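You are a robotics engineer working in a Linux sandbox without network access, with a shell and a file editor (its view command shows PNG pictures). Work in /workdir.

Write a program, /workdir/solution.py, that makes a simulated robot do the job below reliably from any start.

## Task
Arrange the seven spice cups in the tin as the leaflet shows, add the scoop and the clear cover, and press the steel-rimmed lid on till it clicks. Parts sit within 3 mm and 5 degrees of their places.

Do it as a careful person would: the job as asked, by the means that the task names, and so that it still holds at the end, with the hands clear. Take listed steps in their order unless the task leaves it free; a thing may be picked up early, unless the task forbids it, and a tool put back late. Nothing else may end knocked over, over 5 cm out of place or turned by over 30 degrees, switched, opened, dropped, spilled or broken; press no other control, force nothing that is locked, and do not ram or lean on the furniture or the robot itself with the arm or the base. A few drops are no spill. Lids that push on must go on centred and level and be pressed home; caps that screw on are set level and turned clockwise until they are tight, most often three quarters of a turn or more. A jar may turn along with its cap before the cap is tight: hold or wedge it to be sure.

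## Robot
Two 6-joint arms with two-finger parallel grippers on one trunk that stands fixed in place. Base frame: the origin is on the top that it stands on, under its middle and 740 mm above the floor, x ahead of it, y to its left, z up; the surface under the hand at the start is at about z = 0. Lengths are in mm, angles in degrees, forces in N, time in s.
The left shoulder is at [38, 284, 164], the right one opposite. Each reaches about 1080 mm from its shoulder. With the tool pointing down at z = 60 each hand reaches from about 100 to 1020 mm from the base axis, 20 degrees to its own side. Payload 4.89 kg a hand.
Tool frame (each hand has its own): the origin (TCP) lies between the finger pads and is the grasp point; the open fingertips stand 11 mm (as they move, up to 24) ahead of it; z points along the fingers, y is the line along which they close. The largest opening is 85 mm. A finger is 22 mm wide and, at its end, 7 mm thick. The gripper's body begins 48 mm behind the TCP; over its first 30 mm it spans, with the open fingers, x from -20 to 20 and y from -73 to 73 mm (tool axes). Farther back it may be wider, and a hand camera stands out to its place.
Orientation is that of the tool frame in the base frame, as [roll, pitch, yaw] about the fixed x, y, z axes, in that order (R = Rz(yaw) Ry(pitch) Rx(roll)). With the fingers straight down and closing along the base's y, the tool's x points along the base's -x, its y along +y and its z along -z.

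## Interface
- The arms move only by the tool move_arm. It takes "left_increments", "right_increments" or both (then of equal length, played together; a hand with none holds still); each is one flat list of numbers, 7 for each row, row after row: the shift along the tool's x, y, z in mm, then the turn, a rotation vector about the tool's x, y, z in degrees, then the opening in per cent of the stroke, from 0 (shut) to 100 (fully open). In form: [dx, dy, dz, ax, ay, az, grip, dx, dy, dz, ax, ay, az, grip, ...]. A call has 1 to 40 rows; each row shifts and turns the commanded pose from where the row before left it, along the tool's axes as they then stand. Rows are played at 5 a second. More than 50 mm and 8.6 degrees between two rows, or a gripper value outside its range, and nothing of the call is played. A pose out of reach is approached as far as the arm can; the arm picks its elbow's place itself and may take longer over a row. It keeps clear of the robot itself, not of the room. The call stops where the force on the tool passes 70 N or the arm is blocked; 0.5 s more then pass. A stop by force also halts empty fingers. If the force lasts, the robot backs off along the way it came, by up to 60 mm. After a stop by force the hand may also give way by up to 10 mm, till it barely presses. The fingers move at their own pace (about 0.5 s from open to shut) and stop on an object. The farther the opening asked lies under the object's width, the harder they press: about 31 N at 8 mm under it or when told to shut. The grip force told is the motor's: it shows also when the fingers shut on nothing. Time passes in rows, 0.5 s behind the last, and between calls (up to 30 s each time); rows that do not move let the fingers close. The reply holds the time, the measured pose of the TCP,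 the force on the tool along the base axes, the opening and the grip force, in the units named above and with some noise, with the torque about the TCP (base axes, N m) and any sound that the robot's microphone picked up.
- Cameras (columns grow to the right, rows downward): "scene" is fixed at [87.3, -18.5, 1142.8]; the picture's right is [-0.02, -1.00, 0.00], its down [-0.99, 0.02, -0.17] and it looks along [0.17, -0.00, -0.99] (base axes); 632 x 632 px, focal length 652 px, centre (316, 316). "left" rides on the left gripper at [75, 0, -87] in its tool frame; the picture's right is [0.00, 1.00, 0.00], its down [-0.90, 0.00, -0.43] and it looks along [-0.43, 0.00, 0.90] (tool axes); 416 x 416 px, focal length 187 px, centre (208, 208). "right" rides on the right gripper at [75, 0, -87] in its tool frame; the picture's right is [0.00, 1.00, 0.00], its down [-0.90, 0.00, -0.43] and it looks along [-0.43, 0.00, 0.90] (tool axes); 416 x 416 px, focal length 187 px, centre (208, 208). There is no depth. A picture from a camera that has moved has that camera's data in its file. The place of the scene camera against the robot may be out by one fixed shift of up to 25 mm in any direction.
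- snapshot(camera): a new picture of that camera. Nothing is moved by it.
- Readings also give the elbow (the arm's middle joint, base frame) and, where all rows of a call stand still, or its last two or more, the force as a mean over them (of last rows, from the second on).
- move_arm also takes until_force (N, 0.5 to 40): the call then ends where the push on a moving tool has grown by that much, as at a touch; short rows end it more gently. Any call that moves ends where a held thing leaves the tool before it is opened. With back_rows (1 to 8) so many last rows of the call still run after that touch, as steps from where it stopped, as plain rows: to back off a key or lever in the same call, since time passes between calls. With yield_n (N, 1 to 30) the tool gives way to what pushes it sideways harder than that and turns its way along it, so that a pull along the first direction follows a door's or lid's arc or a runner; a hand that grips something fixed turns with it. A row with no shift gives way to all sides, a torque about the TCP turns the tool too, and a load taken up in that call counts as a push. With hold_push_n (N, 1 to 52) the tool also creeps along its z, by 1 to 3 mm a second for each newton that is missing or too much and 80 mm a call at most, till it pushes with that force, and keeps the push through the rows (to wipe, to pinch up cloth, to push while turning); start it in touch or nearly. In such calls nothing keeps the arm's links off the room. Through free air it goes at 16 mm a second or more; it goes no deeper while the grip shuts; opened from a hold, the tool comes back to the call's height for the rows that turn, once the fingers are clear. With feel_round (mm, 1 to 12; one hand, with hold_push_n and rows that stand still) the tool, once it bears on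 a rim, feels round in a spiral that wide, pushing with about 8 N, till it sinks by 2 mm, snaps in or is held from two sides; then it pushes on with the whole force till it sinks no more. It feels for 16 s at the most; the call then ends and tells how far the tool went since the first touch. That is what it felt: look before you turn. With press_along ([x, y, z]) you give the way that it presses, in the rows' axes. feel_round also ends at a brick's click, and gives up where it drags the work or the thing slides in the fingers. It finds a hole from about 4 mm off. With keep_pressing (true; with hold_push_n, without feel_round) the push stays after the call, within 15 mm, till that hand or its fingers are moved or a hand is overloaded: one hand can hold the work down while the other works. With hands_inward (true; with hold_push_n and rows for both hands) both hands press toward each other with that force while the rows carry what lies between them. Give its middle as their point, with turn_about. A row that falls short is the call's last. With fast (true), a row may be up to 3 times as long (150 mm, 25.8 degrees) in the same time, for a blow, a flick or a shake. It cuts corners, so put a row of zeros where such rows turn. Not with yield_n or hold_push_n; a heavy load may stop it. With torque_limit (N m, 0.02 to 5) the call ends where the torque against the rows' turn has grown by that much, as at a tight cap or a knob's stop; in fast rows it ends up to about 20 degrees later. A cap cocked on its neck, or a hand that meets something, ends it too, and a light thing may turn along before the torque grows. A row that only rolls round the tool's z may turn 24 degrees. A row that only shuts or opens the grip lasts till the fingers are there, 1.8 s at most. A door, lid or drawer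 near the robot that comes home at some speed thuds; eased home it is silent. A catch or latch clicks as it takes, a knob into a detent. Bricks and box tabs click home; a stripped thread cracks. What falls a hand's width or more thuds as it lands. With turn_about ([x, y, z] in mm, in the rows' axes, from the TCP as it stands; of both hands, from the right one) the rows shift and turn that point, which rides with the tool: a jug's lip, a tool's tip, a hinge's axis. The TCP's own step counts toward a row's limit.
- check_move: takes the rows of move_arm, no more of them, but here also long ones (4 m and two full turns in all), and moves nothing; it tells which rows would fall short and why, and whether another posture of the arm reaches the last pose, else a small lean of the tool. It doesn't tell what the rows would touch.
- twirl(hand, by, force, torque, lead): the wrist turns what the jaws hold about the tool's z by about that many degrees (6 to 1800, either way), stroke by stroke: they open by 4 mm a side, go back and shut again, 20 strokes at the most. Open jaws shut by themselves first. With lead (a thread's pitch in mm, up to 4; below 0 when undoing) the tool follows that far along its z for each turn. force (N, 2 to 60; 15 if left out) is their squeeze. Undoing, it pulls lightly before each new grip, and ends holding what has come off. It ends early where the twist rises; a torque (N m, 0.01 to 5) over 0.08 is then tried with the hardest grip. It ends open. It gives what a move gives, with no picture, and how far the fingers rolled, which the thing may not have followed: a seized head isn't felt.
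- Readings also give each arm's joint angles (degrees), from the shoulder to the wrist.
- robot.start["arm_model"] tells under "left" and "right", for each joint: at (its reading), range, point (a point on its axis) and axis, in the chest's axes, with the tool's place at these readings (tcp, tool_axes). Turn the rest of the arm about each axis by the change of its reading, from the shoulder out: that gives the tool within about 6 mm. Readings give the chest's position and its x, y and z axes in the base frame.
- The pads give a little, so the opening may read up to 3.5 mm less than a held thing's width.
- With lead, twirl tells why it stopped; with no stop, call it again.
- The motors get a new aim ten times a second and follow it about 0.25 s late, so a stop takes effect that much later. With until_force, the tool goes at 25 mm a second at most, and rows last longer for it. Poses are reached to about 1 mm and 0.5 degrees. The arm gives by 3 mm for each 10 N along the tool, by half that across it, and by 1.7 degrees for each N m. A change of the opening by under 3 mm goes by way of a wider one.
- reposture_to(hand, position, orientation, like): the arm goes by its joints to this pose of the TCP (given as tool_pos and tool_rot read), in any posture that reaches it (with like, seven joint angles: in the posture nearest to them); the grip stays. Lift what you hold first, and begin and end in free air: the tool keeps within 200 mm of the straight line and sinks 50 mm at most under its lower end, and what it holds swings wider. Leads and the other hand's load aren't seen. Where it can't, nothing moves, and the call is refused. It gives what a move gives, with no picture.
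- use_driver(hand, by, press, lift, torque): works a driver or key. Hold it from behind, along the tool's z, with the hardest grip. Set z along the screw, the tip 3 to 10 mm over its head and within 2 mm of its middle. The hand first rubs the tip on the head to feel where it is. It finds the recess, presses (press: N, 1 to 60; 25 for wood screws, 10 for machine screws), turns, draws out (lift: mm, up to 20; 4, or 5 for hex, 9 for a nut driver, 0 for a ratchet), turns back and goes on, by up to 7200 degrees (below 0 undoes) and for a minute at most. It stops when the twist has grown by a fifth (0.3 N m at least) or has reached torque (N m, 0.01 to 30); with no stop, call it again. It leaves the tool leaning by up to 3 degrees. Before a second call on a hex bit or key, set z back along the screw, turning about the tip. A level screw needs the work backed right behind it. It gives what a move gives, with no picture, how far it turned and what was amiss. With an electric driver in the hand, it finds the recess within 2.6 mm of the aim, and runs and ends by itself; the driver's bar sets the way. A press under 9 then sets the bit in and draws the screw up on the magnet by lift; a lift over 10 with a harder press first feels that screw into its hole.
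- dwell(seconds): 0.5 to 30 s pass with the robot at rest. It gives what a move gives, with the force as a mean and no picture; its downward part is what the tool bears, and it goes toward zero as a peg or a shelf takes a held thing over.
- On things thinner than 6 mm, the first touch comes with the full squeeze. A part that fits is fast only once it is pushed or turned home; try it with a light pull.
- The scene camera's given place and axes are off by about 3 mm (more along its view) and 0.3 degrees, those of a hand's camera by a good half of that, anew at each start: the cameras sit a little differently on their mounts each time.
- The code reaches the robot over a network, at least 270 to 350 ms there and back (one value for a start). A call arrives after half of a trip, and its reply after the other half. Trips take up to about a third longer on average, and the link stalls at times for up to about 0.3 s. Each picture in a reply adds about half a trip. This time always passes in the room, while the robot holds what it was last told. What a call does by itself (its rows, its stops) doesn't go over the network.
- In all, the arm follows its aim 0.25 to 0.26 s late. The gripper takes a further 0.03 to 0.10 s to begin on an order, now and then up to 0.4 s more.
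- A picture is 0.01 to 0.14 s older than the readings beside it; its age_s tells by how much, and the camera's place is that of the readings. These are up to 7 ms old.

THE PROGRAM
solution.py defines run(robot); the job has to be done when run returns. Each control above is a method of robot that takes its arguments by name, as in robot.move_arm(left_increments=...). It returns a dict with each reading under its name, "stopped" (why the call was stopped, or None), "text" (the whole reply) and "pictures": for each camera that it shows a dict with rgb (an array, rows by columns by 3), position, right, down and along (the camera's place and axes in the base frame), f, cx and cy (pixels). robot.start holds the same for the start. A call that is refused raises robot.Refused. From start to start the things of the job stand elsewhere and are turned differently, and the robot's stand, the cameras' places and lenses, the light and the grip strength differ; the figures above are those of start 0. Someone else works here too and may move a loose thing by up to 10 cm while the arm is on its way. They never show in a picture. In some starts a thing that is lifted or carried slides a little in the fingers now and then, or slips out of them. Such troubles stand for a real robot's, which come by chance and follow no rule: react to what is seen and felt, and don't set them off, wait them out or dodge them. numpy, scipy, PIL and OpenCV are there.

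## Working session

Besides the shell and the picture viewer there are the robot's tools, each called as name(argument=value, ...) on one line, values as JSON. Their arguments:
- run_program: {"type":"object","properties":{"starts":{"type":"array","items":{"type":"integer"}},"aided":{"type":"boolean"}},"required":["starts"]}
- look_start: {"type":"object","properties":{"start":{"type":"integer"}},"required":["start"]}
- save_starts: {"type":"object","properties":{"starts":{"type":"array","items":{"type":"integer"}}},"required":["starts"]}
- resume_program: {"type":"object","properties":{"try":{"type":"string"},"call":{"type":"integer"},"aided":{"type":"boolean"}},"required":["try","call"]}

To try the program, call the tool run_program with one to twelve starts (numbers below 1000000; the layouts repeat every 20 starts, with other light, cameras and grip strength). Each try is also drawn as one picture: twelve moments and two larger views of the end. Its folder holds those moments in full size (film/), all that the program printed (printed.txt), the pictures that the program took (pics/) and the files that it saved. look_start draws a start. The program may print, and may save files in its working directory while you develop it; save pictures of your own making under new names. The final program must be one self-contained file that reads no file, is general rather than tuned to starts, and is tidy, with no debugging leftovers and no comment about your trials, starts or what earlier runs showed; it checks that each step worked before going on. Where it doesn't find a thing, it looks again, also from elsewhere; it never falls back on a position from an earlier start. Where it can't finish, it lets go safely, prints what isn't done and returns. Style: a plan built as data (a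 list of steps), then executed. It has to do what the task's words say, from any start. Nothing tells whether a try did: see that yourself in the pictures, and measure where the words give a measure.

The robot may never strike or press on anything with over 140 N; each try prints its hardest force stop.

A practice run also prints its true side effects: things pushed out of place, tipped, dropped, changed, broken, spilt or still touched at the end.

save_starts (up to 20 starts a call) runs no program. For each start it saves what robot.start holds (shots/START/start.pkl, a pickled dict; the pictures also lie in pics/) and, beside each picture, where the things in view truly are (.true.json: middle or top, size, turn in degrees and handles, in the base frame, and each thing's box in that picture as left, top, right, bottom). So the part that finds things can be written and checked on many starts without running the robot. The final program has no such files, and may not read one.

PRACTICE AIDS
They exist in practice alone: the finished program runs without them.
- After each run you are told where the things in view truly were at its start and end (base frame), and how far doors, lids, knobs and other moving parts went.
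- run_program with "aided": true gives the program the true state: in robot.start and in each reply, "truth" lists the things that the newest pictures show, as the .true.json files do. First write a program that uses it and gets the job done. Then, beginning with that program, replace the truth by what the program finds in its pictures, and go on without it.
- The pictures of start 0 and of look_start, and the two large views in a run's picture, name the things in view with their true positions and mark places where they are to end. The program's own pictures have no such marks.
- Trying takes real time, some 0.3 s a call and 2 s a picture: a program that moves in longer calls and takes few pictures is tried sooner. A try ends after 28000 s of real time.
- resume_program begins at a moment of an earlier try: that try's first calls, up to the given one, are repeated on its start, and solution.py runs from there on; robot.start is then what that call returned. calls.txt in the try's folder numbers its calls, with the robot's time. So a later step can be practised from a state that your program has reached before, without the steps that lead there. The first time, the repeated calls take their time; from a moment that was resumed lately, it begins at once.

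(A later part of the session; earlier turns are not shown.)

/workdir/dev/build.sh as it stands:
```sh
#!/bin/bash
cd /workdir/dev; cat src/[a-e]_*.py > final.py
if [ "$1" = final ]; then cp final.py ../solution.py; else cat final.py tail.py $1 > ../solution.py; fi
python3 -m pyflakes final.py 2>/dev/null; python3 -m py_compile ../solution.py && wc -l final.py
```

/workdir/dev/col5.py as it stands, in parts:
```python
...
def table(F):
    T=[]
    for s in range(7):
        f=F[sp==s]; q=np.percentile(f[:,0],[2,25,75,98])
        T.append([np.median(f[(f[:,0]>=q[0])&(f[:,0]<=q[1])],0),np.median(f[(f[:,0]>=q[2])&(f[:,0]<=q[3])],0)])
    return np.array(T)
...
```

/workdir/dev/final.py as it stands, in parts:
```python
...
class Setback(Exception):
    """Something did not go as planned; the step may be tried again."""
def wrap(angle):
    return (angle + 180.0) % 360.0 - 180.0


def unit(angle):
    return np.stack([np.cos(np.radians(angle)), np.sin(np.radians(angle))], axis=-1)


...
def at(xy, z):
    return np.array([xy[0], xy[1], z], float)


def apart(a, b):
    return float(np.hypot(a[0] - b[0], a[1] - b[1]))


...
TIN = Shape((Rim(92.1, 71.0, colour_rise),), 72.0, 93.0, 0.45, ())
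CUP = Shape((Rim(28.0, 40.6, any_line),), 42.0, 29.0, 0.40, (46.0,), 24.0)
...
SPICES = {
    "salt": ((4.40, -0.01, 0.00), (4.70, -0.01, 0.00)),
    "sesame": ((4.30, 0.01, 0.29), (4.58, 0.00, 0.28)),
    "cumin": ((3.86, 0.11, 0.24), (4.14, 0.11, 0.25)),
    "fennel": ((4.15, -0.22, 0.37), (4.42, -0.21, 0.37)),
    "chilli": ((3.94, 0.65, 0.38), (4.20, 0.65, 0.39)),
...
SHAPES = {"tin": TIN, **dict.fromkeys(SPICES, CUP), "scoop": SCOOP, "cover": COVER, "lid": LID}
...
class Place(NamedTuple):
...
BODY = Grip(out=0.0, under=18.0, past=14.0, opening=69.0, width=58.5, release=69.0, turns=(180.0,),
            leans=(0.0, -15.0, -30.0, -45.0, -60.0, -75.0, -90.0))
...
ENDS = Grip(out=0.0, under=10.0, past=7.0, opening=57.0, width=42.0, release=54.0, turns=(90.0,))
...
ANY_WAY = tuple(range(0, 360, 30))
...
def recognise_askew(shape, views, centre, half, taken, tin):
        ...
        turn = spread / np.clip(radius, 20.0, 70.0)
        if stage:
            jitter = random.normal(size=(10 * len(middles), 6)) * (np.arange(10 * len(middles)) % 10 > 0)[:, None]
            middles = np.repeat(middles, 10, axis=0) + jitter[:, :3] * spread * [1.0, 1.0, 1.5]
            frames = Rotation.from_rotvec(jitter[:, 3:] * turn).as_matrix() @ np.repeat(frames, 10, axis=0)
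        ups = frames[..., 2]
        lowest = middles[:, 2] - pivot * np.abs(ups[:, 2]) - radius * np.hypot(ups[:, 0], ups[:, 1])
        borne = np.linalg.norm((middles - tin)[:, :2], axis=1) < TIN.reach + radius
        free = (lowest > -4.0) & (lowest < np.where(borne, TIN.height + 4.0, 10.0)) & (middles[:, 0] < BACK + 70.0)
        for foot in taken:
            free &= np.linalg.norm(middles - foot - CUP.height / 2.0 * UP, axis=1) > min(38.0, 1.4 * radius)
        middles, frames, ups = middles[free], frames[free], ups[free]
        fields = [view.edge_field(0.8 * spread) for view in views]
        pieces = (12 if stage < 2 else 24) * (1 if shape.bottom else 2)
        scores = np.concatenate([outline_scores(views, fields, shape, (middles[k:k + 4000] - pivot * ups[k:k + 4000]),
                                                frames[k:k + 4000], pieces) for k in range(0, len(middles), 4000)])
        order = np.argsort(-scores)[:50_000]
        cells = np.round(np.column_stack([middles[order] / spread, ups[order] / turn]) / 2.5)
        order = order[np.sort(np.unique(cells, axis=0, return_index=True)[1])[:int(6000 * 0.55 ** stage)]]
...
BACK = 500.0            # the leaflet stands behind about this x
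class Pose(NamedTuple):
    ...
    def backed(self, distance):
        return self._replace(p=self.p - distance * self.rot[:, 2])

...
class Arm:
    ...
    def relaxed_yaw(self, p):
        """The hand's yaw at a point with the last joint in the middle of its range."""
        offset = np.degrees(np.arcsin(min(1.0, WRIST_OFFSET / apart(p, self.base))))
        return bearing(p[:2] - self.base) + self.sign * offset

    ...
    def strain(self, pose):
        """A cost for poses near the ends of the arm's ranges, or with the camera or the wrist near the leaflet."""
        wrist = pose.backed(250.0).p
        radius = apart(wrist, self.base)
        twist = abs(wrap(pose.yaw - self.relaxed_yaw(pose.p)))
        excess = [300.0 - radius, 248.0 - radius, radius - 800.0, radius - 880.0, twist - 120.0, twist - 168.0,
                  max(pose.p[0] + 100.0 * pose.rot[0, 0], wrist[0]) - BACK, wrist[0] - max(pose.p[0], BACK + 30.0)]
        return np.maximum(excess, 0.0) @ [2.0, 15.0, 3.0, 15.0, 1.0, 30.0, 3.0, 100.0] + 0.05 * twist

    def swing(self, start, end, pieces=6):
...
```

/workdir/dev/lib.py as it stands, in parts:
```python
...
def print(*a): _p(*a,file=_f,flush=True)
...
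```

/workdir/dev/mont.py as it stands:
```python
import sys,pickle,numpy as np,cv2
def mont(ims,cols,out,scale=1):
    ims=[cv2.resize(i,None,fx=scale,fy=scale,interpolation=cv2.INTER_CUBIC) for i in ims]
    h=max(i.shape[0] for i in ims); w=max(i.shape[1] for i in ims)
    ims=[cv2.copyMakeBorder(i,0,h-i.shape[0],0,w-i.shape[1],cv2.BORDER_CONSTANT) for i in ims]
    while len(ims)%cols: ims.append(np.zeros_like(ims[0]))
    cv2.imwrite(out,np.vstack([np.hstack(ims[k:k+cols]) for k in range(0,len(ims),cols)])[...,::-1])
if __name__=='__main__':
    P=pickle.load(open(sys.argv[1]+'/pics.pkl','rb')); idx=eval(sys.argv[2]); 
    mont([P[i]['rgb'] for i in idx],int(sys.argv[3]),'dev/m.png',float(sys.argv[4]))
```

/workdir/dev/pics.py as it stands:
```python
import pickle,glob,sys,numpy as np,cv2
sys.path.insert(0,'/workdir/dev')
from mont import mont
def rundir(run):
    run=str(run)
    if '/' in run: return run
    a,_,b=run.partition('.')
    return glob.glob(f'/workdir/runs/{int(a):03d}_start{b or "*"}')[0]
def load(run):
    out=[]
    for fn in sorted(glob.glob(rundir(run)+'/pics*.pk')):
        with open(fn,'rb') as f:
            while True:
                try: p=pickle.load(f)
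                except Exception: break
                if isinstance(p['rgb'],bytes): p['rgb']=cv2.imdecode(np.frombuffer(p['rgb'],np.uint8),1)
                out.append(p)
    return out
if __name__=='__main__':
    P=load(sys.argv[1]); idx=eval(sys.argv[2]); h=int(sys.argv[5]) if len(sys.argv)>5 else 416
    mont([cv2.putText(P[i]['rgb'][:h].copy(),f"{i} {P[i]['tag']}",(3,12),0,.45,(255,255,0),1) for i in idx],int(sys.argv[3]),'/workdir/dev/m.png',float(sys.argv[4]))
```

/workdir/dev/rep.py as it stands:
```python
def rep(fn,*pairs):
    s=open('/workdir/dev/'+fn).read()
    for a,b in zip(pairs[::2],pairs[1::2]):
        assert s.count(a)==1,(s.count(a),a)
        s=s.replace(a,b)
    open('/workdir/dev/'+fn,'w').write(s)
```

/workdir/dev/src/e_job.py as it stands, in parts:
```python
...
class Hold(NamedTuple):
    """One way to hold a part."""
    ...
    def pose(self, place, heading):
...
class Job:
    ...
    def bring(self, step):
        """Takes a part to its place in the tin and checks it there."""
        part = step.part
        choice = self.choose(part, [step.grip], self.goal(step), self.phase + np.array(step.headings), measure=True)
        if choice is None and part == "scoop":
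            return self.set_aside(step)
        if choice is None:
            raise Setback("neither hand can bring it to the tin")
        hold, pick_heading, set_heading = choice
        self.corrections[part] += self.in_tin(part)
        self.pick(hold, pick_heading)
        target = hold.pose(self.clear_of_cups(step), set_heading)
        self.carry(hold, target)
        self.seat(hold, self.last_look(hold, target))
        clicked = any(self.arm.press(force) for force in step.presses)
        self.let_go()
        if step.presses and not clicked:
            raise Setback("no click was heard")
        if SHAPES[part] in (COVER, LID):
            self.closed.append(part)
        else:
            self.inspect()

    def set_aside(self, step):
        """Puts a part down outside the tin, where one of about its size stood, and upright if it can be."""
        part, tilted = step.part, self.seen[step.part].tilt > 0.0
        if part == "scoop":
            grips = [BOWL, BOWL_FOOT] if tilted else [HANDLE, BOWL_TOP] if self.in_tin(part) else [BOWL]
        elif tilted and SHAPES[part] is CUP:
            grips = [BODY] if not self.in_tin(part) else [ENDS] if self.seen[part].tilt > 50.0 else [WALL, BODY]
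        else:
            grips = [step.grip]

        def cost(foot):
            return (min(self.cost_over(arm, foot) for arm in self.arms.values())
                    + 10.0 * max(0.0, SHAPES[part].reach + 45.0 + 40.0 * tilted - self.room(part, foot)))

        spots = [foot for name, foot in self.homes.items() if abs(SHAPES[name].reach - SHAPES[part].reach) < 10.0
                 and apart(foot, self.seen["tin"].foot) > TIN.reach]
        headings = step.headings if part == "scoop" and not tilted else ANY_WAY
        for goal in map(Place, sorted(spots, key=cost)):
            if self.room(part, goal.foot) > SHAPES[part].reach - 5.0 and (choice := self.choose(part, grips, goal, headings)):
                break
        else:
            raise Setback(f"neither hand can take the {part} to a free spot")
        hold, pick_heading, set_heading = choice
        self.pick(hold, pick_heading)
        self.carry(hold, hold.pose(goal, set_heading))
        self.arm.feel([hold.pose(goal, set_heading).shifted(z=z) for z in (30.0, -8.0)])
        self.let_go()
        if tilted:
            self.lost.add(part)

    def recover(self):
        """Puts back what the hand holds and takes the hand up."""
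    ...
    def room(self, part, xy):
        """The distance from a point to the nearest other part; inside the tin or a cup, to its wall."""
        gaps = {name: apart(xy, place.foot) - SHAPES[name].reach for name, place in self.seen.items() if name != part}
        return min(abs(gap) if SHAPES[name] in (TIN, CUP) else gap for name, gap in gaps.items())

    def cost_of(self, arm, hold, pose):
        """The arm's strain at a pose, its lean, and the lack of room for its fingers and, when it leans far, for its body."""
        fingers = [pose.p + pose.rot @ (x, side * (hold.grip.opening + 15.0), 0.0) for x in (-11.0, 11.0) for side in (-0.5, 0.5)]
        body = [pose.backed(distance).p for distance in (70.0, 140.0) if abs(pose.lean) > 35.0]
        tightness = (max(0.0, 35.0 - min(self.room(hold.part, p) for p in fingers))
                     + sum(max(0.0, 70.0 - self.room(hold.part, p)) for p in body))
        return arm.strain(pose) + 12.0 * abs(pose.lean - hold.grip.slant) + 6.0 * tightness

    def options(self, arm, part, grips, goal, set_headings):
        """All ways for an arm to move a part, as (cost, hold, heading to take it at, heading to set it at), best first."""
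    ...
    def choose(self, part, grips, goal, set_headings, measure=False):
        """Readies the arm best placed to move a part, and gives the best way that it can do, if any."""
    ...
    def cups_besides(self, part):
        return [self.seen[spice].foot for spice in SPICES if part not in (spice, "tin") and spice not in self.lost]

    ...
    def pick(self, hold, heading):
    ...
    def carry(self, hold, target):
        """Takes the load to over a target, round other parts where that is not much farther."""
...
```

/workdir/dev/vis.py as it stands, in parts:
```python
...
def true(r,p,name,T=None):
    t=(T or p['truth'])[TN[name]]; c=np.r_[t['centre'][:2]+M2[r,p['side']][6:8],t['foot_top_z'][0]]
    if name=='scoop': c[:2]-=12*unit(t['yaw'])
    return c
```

```bash
cd /workdir/dev; cat > /tmp/e6.py <<'EOF'
import sys,re; sys.path.insert(0,'/workdir/dev')
from rep import rep
rep('src/d_motion.py',
'''        """A cost for poses near the ends of the arm's ranges, or with the camera or the wrist near the leaflet."""
        wrist = pose.backed(250.0).p
        radius = apart(wrist, self.base)
        twist = abs(wrap(pose.yaw - self.relaxed_yaw(pose.p)))
        excess = [300.0 - radius, 248.0 - radius, radius - 800.0, radius - 880.0, twist - 120.0, twist - 168.0,
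                  max(pose.p[0] + 100.0 * pose.rot[0, 0], wrist[0]) - BACK, wrist[0] - max(pose.p[0], BACK + 30.0)]
        return np.maximum(excess, 0.0) @ [2.0, 15.0, 3.0, 15.0, 1.0, 30.0, 3.0, 100.0] + 0.05 * twist
''','''        """A cost for poses near the ends of the arm's ranges, near the leaflet, or with the forearm low over the table."""
        wrist, rot = pose.backed(250.0).p, pose.rot
        radius = apart(wrist, self.base)
        twist = abs(wrap(pose.yaw - self.relaxed_yaw(pose.p)))
        forearm_z = wrist[2] - 100.0 * np.sin(np.arctan2(rot[:2, 2] @ unit(self.relaxed_yaw(wrist)), -rot[2, 2]))
        excess = [300.0 - radius, 248.0 - radius, radius - 800.0, radius - 880.0, twist - 120.0, twist - 168.0,
                  max(pose.p[0] + 100.0 * rot[0, 0], wrist[0]) - BACK, wrist[0] - max(pose.p[0], BACK + 30.0), 130.0 - forearm_z]
        return np.maximum(excess, 0.0) @ [2.0, 15.0, 3.0, 15.0, 1.0, 30.0, 3.0, 100.0, 100.0] + 0.05 * twist
''')
rep('src/e_job.py','[ENDS] if self.seen','[ENDS, BODY] if self.seen')
rep('src/c_vision.py',
'''        free = (lowest > -4.0) & (lowest < np.where(borne, TIN.height + 4.0, 10.0)) & (middles[:, 0] < BACK + 70.0)
''','''        free = (lowest > -4.0) & (lowest < np.where(borne, TIN.height + 4.0, 10.0))
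        free &= borne | (middles[:, 0] < BACK + (10.0 if shape is CUP else 100.0))      # the leaflet shows cups too
''')
EOF
python3 /tmp/e6.py && ./build.sh
cat > /tmp/o1.py <<'EOF'
import sys,pickle; sys.path.insert(0,'/workdir/dev')
from final import *
np.set_printoptions(suppress=True,precision=1,linewidth=200)
class R: pass
TN={'tin':'round spice tin','scoop':'spice scoop','cover':'clear inner cover','lid':'steel-rimmed lid',**{s:s+' cup' for s in SPICES}}
import json,glob
for st in range(0,20,1):
    r=R(); r.start=pickle.load(open(f'/workdir/shots/{st}/start.pkl','rb')); job=Job(r)
    T={}
    for f in glob.glob(f'/workdir/shots/{st}/**/*.true.json',recursive=True):
        j=json.load(open(f)); j=j if isinstance(j,list) else j.get('things',j)
        for t in j: T[t['name']]=t
    for k,n in TN.items():
        if n in T: job.seen[k]=Place(at(T[n]['centre'],2.))
    out=[]
    for part in ('salt','cumin','mustard seed'):
      if part not in job.seen: continue
      goal=job.seen[part]; 
      for arm in job.arms.values():
        hold=Hold(part,BODY,180.,-90.)
        c,h=min((job.cost_of(arm,hold,hold.pose(goal,h)),h) for h in ANY_WAY)
        out.append(f'{arm.side[0]}{c:.0f}/{h}')
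    print(st,*out)
EOF
python3 /tmp/o1.py
```

```text
1244 final.py
0 l1158/90 r1435/300 l1268/60 r1540/330 l885/270 r1324/330
1 l1306/60 r1389/330 l836/270 r1500/330 l1169/60 r1341/120
2 l786/60 r1191/330 l1218/90 r1404/330 l885/270 r2057/330
3 l1249/90 r1511/300 l1331/60 r1582/330 l885/270 r2083/330
4 l1253/60 r1203/330 l1273/60 r1510/330 l886/270 r1307/330
5 l1263/60 r1561/330 l1269/60 r1728/330 l884/270 r2961/330
6 l957/90 r1202/330 l1265/60 r1510/330 l885/270 r1324/330
7 l1106/90 r1264/300 l1265/60 r1202/330 l785/270 r897/330
8 l1302/90 r1202/330 l1266/60 r1510/330 l885/270 r1470/330
9 l832/120 r836/120 l1266/60 r1332/120 l856/240 r1442/330
10 l882/150 r886/150 l842/120 r1257/330 l784/270 r1204/330
11 l1127/270 r1218/300 l936/60 r1195/330 l885/270 r1451/330
12 l1209/90 r1671/330 l786/270 r829/270 l780/150 r784/330
13 l832/120 r836/120 l1266/60 r1331/120 l856/240 r1677/330
14 l1311/90 r1040/330 l1266/60 r1274/330 l784/270 r1652/330
15 l1126/270 r1056/330 l784/60 r785/330 l885/270 r2452/330
16 l961/120 r1202/330 l1269/60 r1700/330 l855/240 r2812/330
17 l784/60 r966/300 l846/30 r1239/300 l885/270 r1100/300
18 l860/60 r783/270 l781/120 r784/330 l885/90 r1352/330
19 l1127/270 r834/330 l783/60 r780/240 l1041/60 r1570/330
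```

```bash
cd /workdir/dev; cat > /tmp/e7.py <<'EOF'
import sys,re; sys.path.insert(0,'/workdir/dev')
from rep import rep
s=open('src/e_job.py').read()
a=s.index('\n        def cost(foot):'); b=s.index('        hold, pick_heading, set_heading = choice\n        self.pick(hold, pick_heading)\n        self.carry(hold, hold.pose(goal')
s=s[:a]+'''        headings = step.headings if part == "scoop" and not tilted else ANY_WAY

        def cost(goal):
            costs = [option[0] for arm in self.arms.values() for option in self.options(arm, part, grips, goal, headings)]
            return min(costs, default=np.inf) + 10.0 * max(0.0, reach + 45.0 + 40.0 * tilted - self.room(part, goal.foot))

        spots = [Place(foot) for name, foot in self.homes.items() if abs(SHAPES[name].reach - reach) < 10.0
                 and apart(foot, self.seen["tin"].foot) > TIN.reach
                 and all(apart(foot, other) > reach + CUP.reach - 5.0 for other in self.cups_besides(part))]
        for goal in sorted(spots, key=cost):
            if choice := self.choose(part, grips, goal, headings):
                break
        else:
            raise Setback(f"neither hand can take the {part} to a free spot")
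'''+s[b:]
open('src/e_job.py','w').write(s)
rep('src/e_job.py','''        part, tilted = step.part, self.seen[step.part].tilt > 0.0
''','''        part, tilted, reach = step.part, self.seen[step.part].tilt > 0.0, SHAPES[step.part].reach
''')
EOF
python3 /tmp/e7.py && ./build.sh; sed -n '/def set_aside/,/def recover/p' src/e_job.py
```

```text
1245 final.py
    def set_aside(self, step):
        """Puts a part down outside the tin, where one of about its size stood, and upright if it can be."""
        part, tilted, reach = step.part, self.seen[step.part].tilt > 0.0, SHAPES[step.part].reach
        if part == "scoop":
            grips = [BOWL, BOWL_FOOT] if tilted else [HANDLE, BOWL_TOP] if self.in_tin(part) else [BOWL]
        elif tilted and SHAPES[part] is CUP:
            grips = [BODY] if not self.in_tin(part) else [ENDS, BODY] if self.seen[part].tilt > 50.0 else [WALL, BODY]
        else:
            grips = [step.grip]
        headings = step.headings if part == "scoop" and not tilted else ANY_WAY

        def cost(goal):
            costs = [option[0] for arm in self.arms.values() for option in self.options(arm, part, grips, goal, headings)]
            return min(costs, default=np.inf) + 10.0 * max(0.0, reach + 45.0 + 40.0 * tilted - self.room(part, goal.foot))

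        spots = [Place(foot) for name, foot in self.homes.items() if abs(SHAPES[name].reach - reach) < 10.0
                 and apart(foot, self.seen["tin"].foot) > TIN.reach
                 and all(apart(foot, other) > reach + CUP.reach - 5.0 for other in self.cups_besides(part))]
        for goal in sorted(spots, key=cost):
            if choice := self.choose(part, grips, goal, headings):
                break
        else:
            raise Setback(f"neither hand can take the {part} to a free spot")
        hold, pick_heading, set_heading = choice
        self.pick(hold, pick_heading)
        self.carry(hold, hold.pose(goal, set_heading))
        self.arm.feel([hold.pose(goal, set_heading).shifted(z=z) for z in (30.0, -8.0)])
        self.let_go()
        if tilted:
            self.lost.add(part)

    def recover(self):
```

```bash
cd /workdir/dev; ./build.sh final; cp -r src old/src_040; cat endcheck.py
```

```text
1245 final.py
import sys,glob,re,numpy as np,os
# reads the last truths from the dev log pictures
from pics import load
for d in sorted(glob.glob(f'/workdir/runs/{int(sys.argv[1]):03d}_start*')):
    print(os.path.basename(d), os.listdir(d)[:12]); break
```

run_program(starts=[120,121,122,123,124,125,126,127,128,129])

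```text
start 120: the program ran to its end; ended at 992 s after 549 calls; force stops 0; side effects: none; picture: runs/040_start120/film.png
truly, at the start (base frame, mm): round spice tin middle [335.0, -88.0, 36.0], turned -3.0 degrees; salt cup middle [449.0, 76.0, 25.0], turned 90.0 degrees; turmeric cup middle [153.0, 104.0, 21.0], turned 135.0 degrees; mustard seed cup middle [449.0, 254.0, 25.0], turned 90.0 degrees; chilli cup middle [271.0, 76.0, 25.0], turned 90.0 degrees; fennel cup middle [343.0, 169.0, 25.0], turned 38.0 degrees; cumin cup middle [449.0, 165.0, 25.0], turned 90.0 degrees; sesame cup middle [360.0, 254.0, 25.0], turned 90.0 degrees; clear inner cover middle [289.0, -355.0, 15.0], turned 87.0 degrees; steel-rimmed lid middle [497.0, -367.0, 23.0], turned 87.0 degrees; yellow dishcloth middle [490.0, 456.0, 18.0]; spice tin leaflet middle [635.0, 33.0, 133.0], turned -89.0 degrees; long maroon tray middle [397.0, -361.0, 7.0], turned -93.0 degrees; stone mortar middle [700.0, -540.0, 45.0], turned -90.0 degrees; square blue tray middle [360.0, 165.0, 7.0], turned -90.0 degrees; red checked cloth middle [302.0, 470.0, 24.0]
truly, at the end (base frame, mm): round spice tin middle [334.0, -90.0, 36.0], turned -4.0 degrees; salt cup middle [334.0, -90.0, 25.0], turned 86.0 degrees; turmeric cup middle [334.0, -150.0, 25.0], turned 165.0 degrees; mustard seed cup middle [386.0, -121.0, 25.0], turned 2.0 degrees; chilli cup middle [387.0, -60.0, 25.0], turned 61.0 degrees; fennel cup middle [335.0, -30.0, 25.0], turned 70.0 degrees; cumin cup middle [283.0, -60.0, 25.0], turned -12.0 degrees; sesame cup middle [283.0, -120.0, 25.0], turned 48.0 degrees; spice scoop middle [334.0, -90.0, 36.0], turned -91.0 degrees; clear inner cover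 middle [334.0, -90.0, 57.0], turned 57.0 degrees; steel-rimmed lid middle [334.0, -90.0, 79.0], turned 127.0 degrees; square blue tray middle [360.0, 165.0, 7.0], turned -90.0 degrees; spice tin leaflet middle [635.0, 33.0, 133.0], turned -89.0 degrees; long maroon tray middle [397.0, -361.0, 7.0], turned -93.0 degrees
The tin is filled and its lid has clicked home.

start 121: the program ran to its end; ended at 1132 s after 608 calls; force stops 0; side effects: none; picture: runs/040_start121/film.png
truly, at the start (base frame, mm): round spice tin middle [388.0, 0.0, 36.0], turned -98.0 degrees; salt cup middle [449.0, 176.0, 25.0], turned 90.0 degrees; turmeric cup middle [271.0, 265.0, 25.0], turned 90.0 degrees; mustard seed cup middle [346.0, 181.0, 25.0], turned 45.0 degrees; chilli cup middle [232.0, 31.0, 21.0], turned -75.0 degrees; fennel cup middle [271.0, 354.0, 25.0], turned 90.0 degrees; cumin cup middle [449.0, 265.0, 25.0], turned 90.0 degrees; sesame cup middle [360.0, 354.0, 25.0], turned 90.0 degrees; spice scoop middle [162.0, 120.0, 8.0], turned -115.0 degrees; clear inner cover middle [294.0, -232.0, 15.0], turned 89.0 degrees; steel-rimmed lid middle [502.0, -237.0, 23.0], turned 89.0 degrees; long maroon tray middle [402.0, -235.0, 7.0], turned -91.0 degrees; spice tin leaflet middle [651.0, 141.0, 133.0], turned -90.0 degrees; yellow dishcloth middle [490.0, 556.0, 18.0]; stone mortar middle [700.0, -440.0, 45.0], turned -90.0 degrees; square blue tray middle [360.0, 265.0, 7.0], turned -90.0 degrees
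truly, at the end (base frame, mm): round spice tin middle [446.0, 17.0, 36.0], turned -100.0 degrees; salt cup middle [447.0, 18.0, 25.0], turned 62.0 degrees; turmeric cup middle [446.0, -43.0, 25.0], turned 131.0 degrees; mustard seed cup middle [498.0, -13.0, 25.0], turned -42.0 degrees; chilli cup middle [499.0, 46.0, 25.0], turned -103.0 degrees; fennel cup middle [447.0, 77.0, 25.0], turned 110.0 degrees; cumin cup middle [395.0, 48.0, 25.0], turned -4.0 degrees; sesame cup middle [395.0, -12.0, 25.0], turned -55.0 degrees; clear inner cover middle [447.0, 18.0, 57.0], turned 169.0 degrees; steel-rimmed lid middle [446.0, 17.0, 79.0], turned 168.0 degrees; spice tin leaflet middle [651.0, 141.0, 133.0], turned -90.0 degrees; long maroon tray middle [402.0, -235.0, 7.0], turned -91.0 degrees; square blue tray middle [360.0, 265.0, 7.0], turned -90.0 degrees
cover: stopped in row 5 (right hand): the held thing left the tool
The tin is filled and its lid has clicked home.

start 122: the program ran to its end; ended at 1010 s after 553 calls; force stops 0; side effects: none; picture: runs/040_start122/film.png
truly, at the start (base frame, mm): round spice tin middle [374.0, -4.0, 36.0], turned -93.0 degrees; salt cup middle [316.0, 262.0, 25.0], turned -141.0 degrees; turmeric cup middle [66.0, 223.0, 21.0], turned -62.0 degrees; mustard seed cup middle [449.0, 354.0, 25.0], turned 90.0 degrees; chilli cup middle [169.0, 78.0, 21.0], turned 32.0 degrees; fennel cup middle [271.0, 354.0, 25.0], turned 90.0 degrees; cumin cup middle [432.0, 212.0, 25.0], turned 168.0 degrees; sesame cup middle [360.0, 354.0, 25.0], turned 90.0 degrees; spice scoop middle [566.0, 359.0, 8.0], turned -4.0 degrees; clear inner cover middle [290.0, -255.0, 15.0], turned 92.0 degrees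; steel-rimmed lid middle [498.0, -249.0, 23.0], turned 92.0 degrees; spice tin leaflet middle [664.0, 100.0, 133.0], turned -91.0 degrees; yellow dishcloth middle [490.0, 556.0, 18.0]; long maroon tray middle [398.0, -252.0, 7.0], turned -88.0 degrees; red checked cloth middle [302.0, 570.0, 24.0]; square blue tray middle [360.0, 265.0, 7.0], turned -90.0 degrees
truly, at the end (base frame, mm): round spice tin middle [374.0, -5.0, 36.0], turned -93.0 degrees; salt cup middle [374.0, -5.0, 25.0], turned -167.0 degrees; turmeric cup middle [374.0, -65.0, 25.0], turned -61.0 degrees; mustard seed cup middle [427.0, -34.0, 25.0], turned 38.0 degrees; chilli cup middle [427.0, 25.0, 25.0], turned -38.0 degrees; fennel cup middle [373.0, 56.0, 25.0], turned 112.0 degrees; cumin cup middle [322.0, 25.0, 25.0], turned 76.0 degrees; sesame cup middle [322.0, -35.0, 25.0], turned -53.0 degrees; spice scoop middle [375.0, -4.0, 36.0], turned -89.0 degrees; clear inner cover middle [374.0, -4.0, 57.0], turned 62.0 degrees; steel-rimmed lid middle [374.0, -5.0, 79.0], turned 82.0 degrees; spice tin leaflet middle [664.0, 100.0, 133.0], turned -91.0 degrees; long maroon tray middle [398.0, -252.0, 7.0], turned -88.0 degrees; square blue tray middle [360.0, 265.0, 7.0], turned -90.0 degrees
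chilli: it is not where it was
The tin is filled and its lid has clicked home.

start 123: the program ran to its end; ended at 904 s after 495 calls; force stops 0; side effects: none; picture: runs/040_start123/film.png
truly, at the start (base frame, mm): round spice tin middle [437.0, -1.0, 36.0], turned -173.0 degrees; salt cup middle [449.0, 176.0, 25.0], turned 90.0 degrees; turmeric cup middle [365.0, 241.0, 25.0], turned 39.0 degrees; mustard seed cup middle [449.0, 354.0, 25.0], turned 90.0 degrees; chilli cup middle [271.0, 176.0, 25.0], turned 90.0 degrees; fennel cup middle [282.0, 67.0, 21.0], turned -62.0 degrees; cumin cup middle [449.0, 265.0, 25.0], turned 90.0 degrees; sesame cup middle [360.0, 354.0, 25.0], turned 90.0 degrees; spice scoop middle [197.0, 124.0, 8.0], turned 42.0 degrees; clear inner cover middle [281.0, -263.0, 15.0], turned 85.0 degrees; steel-rimmed lid middle [488.0, -282.0, 23.0], turned 85.0 degrees; square blue tray middle [360.0, 265.0, 7.0], turned -90.0 degrees; spice tin leaflet middle [650.0, 110.0, 133.0], turned -90.0 degrees; long maroon tray middle [388.0, -273.0, 7.0], turned -95.0 degrees; yellow dishcloth middle [490.0, 556.0, 18.0]; red checked cloth middle [302.0, 570.0, 24.0]
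truly, at the end (base frame, mm): round spice tin middle [358.0, -60.0, 36.0], turned -173.0 degrees; salt cup middle [358.0, -59.0, 25.0], turned 83.0 degrees; turmeric cup middle [358.0, -120.0, 25.0], turned -28.0 degrees; mustard seed cup middle [410.0, -91.0, 25.0], turned 40.0 degrees; chilli cup middle [410.0, -30.0, 25.0], turned 48.0 degrees; fennel cup middle [360.0, 0.0, 25.0], turned -85.0 degrees; cumin cup middle [306.0, -29.0, 25.0], turned 175.0 degrees; sesame cup middle [306.0, -88.0, 25.0], turned -51.0 degrees; spice scoop middle [358.0, -60.0, 36.0], turned -91.0 degrees; clear inner cover middle [358.0, -61.0, 57.0], turned 54.0 degrees; steel-rimmed lid middle [358.0, -60.0, 79.0], turned 113.0 degrees; long maroon tray middle [388.0, -273.0, 7.0], turned -95.0 degrees; spice tin leaflet middle [650.0, 110.0, 133.0], turned -90.0 degrees; square blue tray middle [360.0, 265.0, 7.0], turned -90.0 degrees
The tin is filled and its lid has clicked home.

start 124: the program ran to its end; ended at 1159 s after 632 calls; force stops 0; side effects: none; picture: runs/040_start124/film.png
truly, at the start (base frame, mm): round spice tin middle [369.0, -120.0, 36.0], turned -95.0 degrees; salt cup middle [453.0, 69.0, 25.0], turned 90.0 degrees; turmeric cup middle [276.0, 159.0, 25.0], turned 90.0 degrees; mustard seed cup middle [454.0, 247.0, 25.0], turned 90.0 degrees; chilli cup middle [275.0, 70.0, 25.0], turned 90.0 degrees; cumin cup middle [454.0, 158.0, 25.0], turned 90.0 degrees; sesame cup middle [365.0, 247.0, 25.0], turned 90.0 degrees; spice scoop middle [574.0, 312.0, 8.0], turned -28.0 degrees; clear inner cover middle [309.0, -348.0, 15.0], turned 90.0 degrees; steel-rimmed lid middle [517.0, -347.0, 23.0], turned 90.0 degrees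; spice tin leaflet middle [664.0, 57.0, 133.0], turned -91.0 degrees; square blue tray middle [365.0, 158.0, 7.0], turned -90.0 degrees; yellow dishcloth middle [490.0, 456.0, 18.0]; long maroon tray middle [417.0, -347.0, 7.0], turned -90.0 degrees; red checked cloth middle [302.0, 470.0, 24.0]
truly, at the end (base frame, mm): round spice tin middle [370.0, -121.0, 36.0], turned -95.0 degrees; salt cup middle [368.0, -121.0, 25.0], turned 84.0 degrees; turmeric cup middle [369.0, -181.0, 25.0], turned 108.0 degrees; mustard seed cup middle [421.0, -151.0, 25.0], turned -1.0 degrees; chilli cup middle [421.0, -91.0, 25.0], turned 65.0 degrees; fennel cup middle [369.0, -61.0, 25.0], turned -5.0 degrees; cumin cup middle [318.0, -90.0, 25.0], turned -10.0 degrees; sesame cup middle [318.0, -152.0, 25.0], turned 50.0 degrees; spice scoop middle [369.0, -121.0, 36.0], turned -90.0 degrees; clear inner cover middle [370.0, -120.0, 57.0], turned 60.0 degrees; steel-rimmed lid middle [370.0, -121.0, 79.0], turned 130.0 degrees; long maroon tray middle [417.0, -347.0, 7.0], turned -90.0 degrees; spice tin leaflet middle [654.0, 51.0, 133.0], turned -88.0 degrees; square blue tray middle [365.0, 158.0, 7.0], turned -90.0 degrees
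scoop: stopped in row 6 (left hand): the held thing left the tool
scoop: the fingers met something on the way down
The tin is filled and its lid has clicked home.

start 125: the program ran to its end; ended at 1136 s after 585 calls; force stops 0; side effects: none; picture: runs/040_start125/film.png
truly, at the start (base frame, mm): round spice tin middle [375.0, 41.0, 36.0], turned -92.0 degrees; salt cup middle [449.0, 226.0, 25.0], turned 90.0 degrees; turmeric cup middle [161.0, 11.0, 21.0], turned -92.0 degrees; mustard seed cup middle [449.0, 404.0, 25.0], turned 90.0 degrees; chilli cup middle [344.0, 281.0, 25.0], turned -12.0 degrees; fennel cup middle [271.0, 404.0, 25.0], turned 90.0 degrees; cumin cup middle [449.0, 315.0, 25.0], turned 90.0 degrees; sesame cup middle [360.0, 404.0, 25.0], turned 90.0 degrees; spice scoop middle [141.0, 161.0, 8.0], turned 131.0 degrees; clear inner cover middle [298.0, -197.0, 15.0], turned 90.0 degrees; steel-rimmed lid middle [506.0, -197.0, 23.0], turned 90.0 degrees; yellow dishcloth middle [490.0, 606.0, 18.0]; long maroon tray middle [406.0, -197.0, 7.0], turned -90.0 degrees; spice tin leaflet middle [638.0, 195.0, 133.0], turned -90.0 degrees; stone mortar middle [700.0, -390.0, 45.0], turned -90.0 degrees; square blue tray middle [360.0, 315.0, 7.0], turned -90.0 degrees
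truly, at the end (base frame, mm): round spice tin middle [376.0, 38.0, 36.0], turned -91.0 degrees; salt cup middle [375.0, 38.0, 25.0], turned 70.0 degrees; turmeric cup middle [374.0, -21.0, 25.0], turned -141.0 degrees; mustard seed cup middle [427.0, 9.0, 25.0], turned 44.0 degrees; chilli cup middle [428.0, 68.0, 25.0], turned -50.0 degrees; fennel cup middle [375.0, 99.0, 25.0], turned -178.0 degrees; cumin cup middle [323.0, 68.0, 25.0], turned -9.0 degrees; sesame cup middle [324.0, 8.0, 25.0], turned 121.0 degrees; spice scoop middle [376.0, 36.0, 36.0], turned -90.0 degrees; clear inner cover middle [376.0, 37.0, 57.0], turned 60.0 degrees; steel-rimmed lid middle [376.0, 38.0, 79.0], turned 101.0 degrees; spice tin leaflet middle [638.0, 195.0, 133.0], turned -90.0 degrees; long maroon tray middle [406.0, -197.0, 7.0], turned -90.0 degrees; square blue tray middle [360.0, 315.0, 7.0], turned -90.0 degrees
The tin is filled and its lid has clicked home.

start 126: the program ran to its end; ended at 995 s after 527 calls; force stops 0; side effects: none; picture: runs/040_start126/film.png
truly, at the start (base frame, mm): round spice tin middle [282.0, -91.0, 36.0], turned 5.0 degrees; salt cup middle [449.0, 76.0, 25.0], turned 90.0 degrees; turmeric cup middle [271.0, 165.0, 25.0], turned 90.0 degrees; mustard seed cup middle [449.0, 254.0, 25.0], turned 90.0 degrees; chilli cup middle [271.0, 76.0, 25.0], turned 90.0 degrees; fennel cup middle [271.0, 254.0, 25.0], turned 90.0 degrees; cumin cup middle [449.0, 165.0, 25.0], turned 90.0 degrees; sesame cup middle [360.0, 254.0, 25.0], turned 90.0 degrees; spice scoop middle [526.0, -66.0, 8.0], turned -95.0 degrees; clear inner cover middle [296.0, -347.0, 15.0], turned 91.0 degrees; steel-rimmed lid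 middle [504.0, -342.0, 23.0], turned 91.0 degrees; stone mortar middle [700.0, -540.0, 45.0], turned -90.0 degrees; spice tin leaflet middle [662.0, 4.0, 133.0], turned -91.0 degrees; square blue tray middle [360.0, 165.0, 7.0], turned -90.0 degrees; lid middle [690.0, -690.0, 126.0], turned -90.0 degrees; long maroon tray middle [404.0, -345.0, 7.0], turned -89.0 degrees
truly, at the end (base frame, mm): round spice tin middle [284.0, -94.0, 36.0], turned 5.0 degrees; salt cup middle [284.0, -94.0, 25.0], turned 86.0 degrees; turmeric cup middle [283.0, -154.0, 25.0], turned 107.0 degrees; mustard seed cup middle [336.0, -124.0, 25.0], turned 1.0 degrees; chilli cup middle [337.0, -64.0, 25.0], turned 60.0 degrees; fennel cup middle [283.0, -34.0, 25.0], turned 113.0 degrees; cumin cup middle [232.0, -65.0, 25.0], turned -166.0 degrees; sesame cup middle [233.0, -125.0, 25.0], turned 81.0 degrees; spice scoop middle [284.0, -95.0, 36.0], turned -91.0 degrees; clear inner cover middle [285.0, -94.0, 57.0], turned 61.0 degrees; steel-rimmed lid middle [284.0, -94.0, 79.0], turned 131.0 degrees; square blue tray middle [360.0, 165.0, 7.0], turned -90.0 degrees; long maroon tray middle [404.0, -345.0, 7.0], turned -89.0 degrees; spice tin leaflet middle [662.0, 4.0, 133.0], turned -91.0 degrees
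The tin is filled and its lid has clicked home.

start 127: the program ran to its end; ended at 1028 s after 546 calls; force stops 0; side effects: none; picture: runs/040_start127/film.png
truly, at the start (base frame, mm): round spice tin middle [358.0, -127.0, 36.0], turned -88.0 degrees; salt cup middle [449.0, 76.0, 25.0], turned 90.0 degrees; turmeric cup middle [145.0, 72.0, 21.0], turned 51.0 degrees; mustard seed cup middle [449.0, 254.0, 25.0], turned 90.0 degrees; chilli cup middle [148.0, -168.0, 21.0], turned 42.0 degrees; fennel cup middle [271.0, 254.0, 25.0], turned 90.0 degrees; cumin cup middle [449.0, 165.0, 25.0], turned 90.0 degrees; sesame cup middle [115.0, 194.0, 21.0], turned -116.0 degrees; spice scoop middle [305.0, 91.0, 12.0], turned -143.0 degrees; clear inner cover middle [292.0, -355.0, 15.0], turned 88.0 degrees; steel-rimmed lid middle [500.0, -361.0, 23.0], turned 88.0 degrees; stone mortar middle [700.0, -540.0, 45.0], turned -90.0 degrees; spice tin leaflet middle [633.0, 42.0, 133.0], turned -97.0 degrees; lid middle [690.0, -690.0, 126.0], turned -90.0 degrees; pickle crock middle [690.0, -690.0, 61.0], turned -90.0 degrees; long maroon tray middle [400.0, -358.0, 7.0], turned -92.0 degrees
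truly, at the end (base frame, mm): round spice tin middle [361.0, -128.0, 36.0], turned -88.0 degrees; salt cup middle [360.0, -128.0, 25.0], turned 85.0 degrees; turmeric cup middle [360.0, -189.0, 25.0], turned 73.0 degrees; mustard seed cup middle [412.0, -158.0, 25.0], turned 5.0 degrees; chilli cup middle [412.0, -98.0, 25.0], turned -98.0 degrees; fennel cup middle [360.0, -68.0, 25.0], turned 114.0 degrees; cumin cup middle [308.0, -99.0, 25.0], turned -13.0 degrees; sesame cup middle [308.0, -159.0, 25.0], turned -147.0 degrees; spice scoop middle [360.0, -129.0, 36.0], turned -90.0 degrees; clear inner cover middle [361.0, -127.0, 57.0], turned 58.0 degrees; steel-rimmed lid middle [361.0, -128.0, 79.0], turned 128.0 degrees; long maroon tray middle [400.0, -358.0, 7.0], turned -92.0 degrees; spice tin leaflet middle [633.0, 42.0, 133.0], turned -97.0 degrees; square blue tray middle [360.0, 165.0, 7.0], turned -90.0 degrees
sesame: it is not where it was
The tin is filled and its lid has clicked home.

start 128: the program ran to its end; ended at 1021 s after 565 calls; force stops 0; side effects: none; picture: runs/040_start128/film.png
truly, at the start (base frame, mm): round spice tin middle [408.0, -48.0, 36.0], turned -93.0 degrees; salt cup middle [449.0, 126.0, 25.0], turned 90.0 degrees; turmeric cup middle [271.0, 215.0, 25.0], turned 90.0 degrees; mustard seed cup middle [449.0, 304.0, 25.0], turned 90.0 degrees; chilli cup middle [162.0, 28.0, 21.0], turned 81.0 degrees; fennel cup middle [154.0, 153.0, 21.0], turned 5.0 degrees; cumin cup middle [449.0, 215.0, 25.0], turned 90.0 degrees; sesame cup middle [360.0, 304.0, 25.0], turned 90.0 degrees; spice scoop middle [554.0, 351.0, 8.0], turned -147.0 degrees; clear inner cover middle [293.0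, -293.0, 15.0], turned 89.0 degrees; steel-rimmed lid middle [501.0, -296.0, 23.0], turned 89.0 degrees; spice tin leaflet middle [619.0, 61.0, 133.0], turned -89.0 degrees; yellow dishcloth middle [490.0, 506.0, 18.0]; long maroon tray middle [401.0, -295.0, 7.0], turned -91.0 degrees; square blue tray middle [360.0, 215.0, 7.0], turned -90.0 degrees
truly, at the end (base frame, mm): round spice tin middle [408.0, -48.0, 36.0], turned -93.0 degrees; salt cup middle [409.0, -47.0, 25.0], turned 79.0 degrees; turmeric cup middle [409.0, -107.0, 25.0], turned 134.0 degrees; mustard seed cup middle [460.0, -78.0, 25.0], turned 50.0 degrees; chilli cup middle [460.0, -18.0, 25.0], turned 37.0 degrees; fennel cup middle [409.0, 12.0, 25.0], turned 16.0 degrees; cumin cup middle [357.0, -17.0, 25.0], turned -177.0 degrees; sesame cup middle [357.0, -77.0, 25.0], turned 51.0 degrees; spice scoop middle [409.0, -48.0, 36.0], turned -90.0 degrees; clear inner cover middle [409.0, -49.0, 57.0], turned 60.0 degrees; steel-rimmed lid middle [408.0, -48.0, 79.0], turned 119.0 degrees; spice tin leaflet middle [619.0, 61.0, 133.0], turned -89.0 degrees; long maroon tray middle [401.0, -295.0, 7.0], turned -91.0 degrees; square blue tray middle [360.0, 215.0, 7.0], turned -90.0 degrees
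cumin: it is not where it was
The tin is filled and its lid has clicked home.

start 129: the program ran to its end; ended at 1234 s after 669 calls; force stops 0; side effects: none; picture: runs/040_start129/film.png
truly, at the start (base frame, mm): round spice tin middle [304.0, -54.0, 36.0], turned -90.0 degrees; salt cup middle [399.0, 126.0, 25.0], turned 90.0 degrees; turmeric cup middle [43.0, 169.0, 21.0], turned 141.0 degrees; mustard seed cup middle [399.0, 304.0, 25.0], turned 90.0 degrees; chilli cup middle [240.0, 145.0, 25.0], turned 95.0 degrees; fennel cup middle [221.0, 304.0, 25.0], turned 90.0 degrees; cumin cup middle [399.0, 215.0, 25.0], turned 90.0 degrees; sesame cup middle [310.0, 304.0, 25.0], turned 90.0 degrees; spice scoop middle [65.0, 251.0, 8.0], turned -76.0 degrees; clear inner cover middle [254.0, -287.0, 15.0], turned 91.0 degrees; steel-rimmed lid middle [462.0, -283.0, 23.0], turned 91.0 degrees; spice tin leaflet middle [590.0, 100.0, 133.0], turned -97.0 degrees; yellow dishcloth middle [440.0, 506.0, 18.0]; long maroon tray middle [362.0, -285.0, 7.0], turned -89.0 degrees; red checked cloth middle [252.0, 520.0, 24.0]; square blue tray middle [310.0, 215.0, 7.0], turned -90.0 degrees
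truly, at the end (base frame, mm): round spice tin middle [303.0, -54.0, 36.0], turned -89.0 degrees; salt cup middle [302.0, -54.0, 25.0], turned 87.0 degrees; turmeric cup middle [302.0, -114.0, 25.0], turned 140.0 degrees; mustard seed cup middle [355.0, -83.0, 25.0], turned 3.0 degrees; chilli cup middle [354.0, -24.0, 25.0], turned 54.0 degrees; fennel cup middle [302.0, 5.0, 25.0], turned 103.0 degrees; cumin cup middle [250.0, -25.0, 25.0], turned -174.0 degrees; sesame cup middle [251.0, -84.0, 25.0], turned 79.0 degrees; spice scoop middle [302.0, -55.0, 36.0], turned -91.0 degrees; clear inner cover middle [304.0, -55.0, 57.0], turned 61.0 degrees; steel-rimmed lid middle [303.0, -54.0, 79.0], turned 80.0 degrees; long maroon tray middle [362.0, -285.0, 7.0], turned -89.0 degrees; spice tin leaflet middle [590.0, 100.0, 133.0], turned -97.0 degrees; square blue tray middle [310.0, 215.0, 7.0], turned -90.0 degrees
The tin is filled and its lid has clicked home.
```

View /workdir/runs/040_start121/film.png

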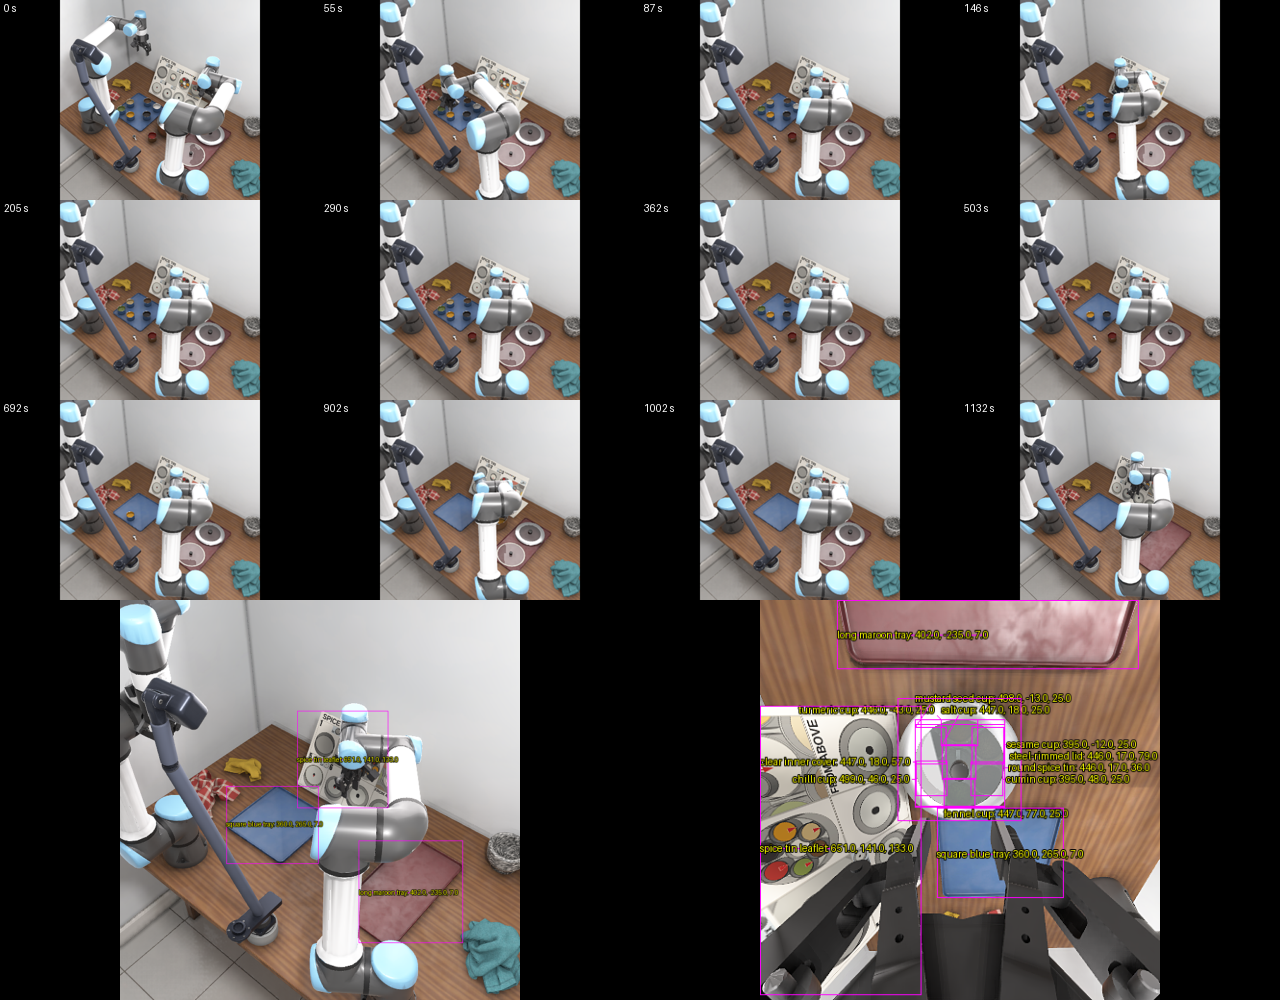

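```bash
cd /workdir/runs; ls 040_start121 040_start121/film; ls 040_start121/pics | tail -32; ls 040_start124/pics | wc -l
```

```text
040_start121:
calls.txt
film
film.png
pics
printed.txt
solution.py

040_start121/film:
00_0s.png
01_55s.png
02_87s.png
03_146s.png
04_205s.png
05_290s.png
06_362s.png
07_503s.png
08_692s.png
09_902s.png
10_1002s.png
11_1132s.png
572_right.json
572_right.png
575_right.json
575_right.png
578_right.json
578_right.png
581_right.json
581_right.png
585_right.json
585_right.png
588_right.json
588_right.png
594_right.json
594_right.png
597_right.json
597_right.png
606_right.json
606_right.png
619_right.json
619_right.png
622_right.json
622_right.png
625_right.json
625_right.png
628_right.json
628_right.png
634_right.json
634_right.png
637_right.json
637_right.png
646_right.json
646_right.png
260
```

```bash
cd /workdir/dev; cat > scoopchk.py <<'EOF'
import sys,glob,json,cv2
from final import *
from mont import mont
np.set_printoptions(suppress=True,precision=1)
d=glob.glob(f'/workdir/runs/{sys.argv[1]}')[0]; names=sys.argv[2].split(','); V=[];T=[]
for n in names:
    f=glob.glob(f'{d}/pics/{n}_*.png')[0]; j=json.load(open(f[:-3]+'json')); rgb=cv2.imread(f)[...,::-1].copy()
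    T.append(cv2.putText(rgb[:300].copy(),n,(3,12),0,.45,(255,255,0),1))
mont(T,4,'m.png',1.0); print(j)
EOF
python3 scoopchk.py 040_start121 572,575,578,581,619,622,625,628
```

```text
{'position': [459.4, 90.7, 236.9], 'right': [0.988, -0.1543, -0.0009], 'down': [-0.139, -0.8923, 0.4294], 'along': [-0.0671, -0.4241, -0.9031], 'f': 187.2, 'cx': 208.0, 'cy': 208.0, 'age_s': 0.04}
```

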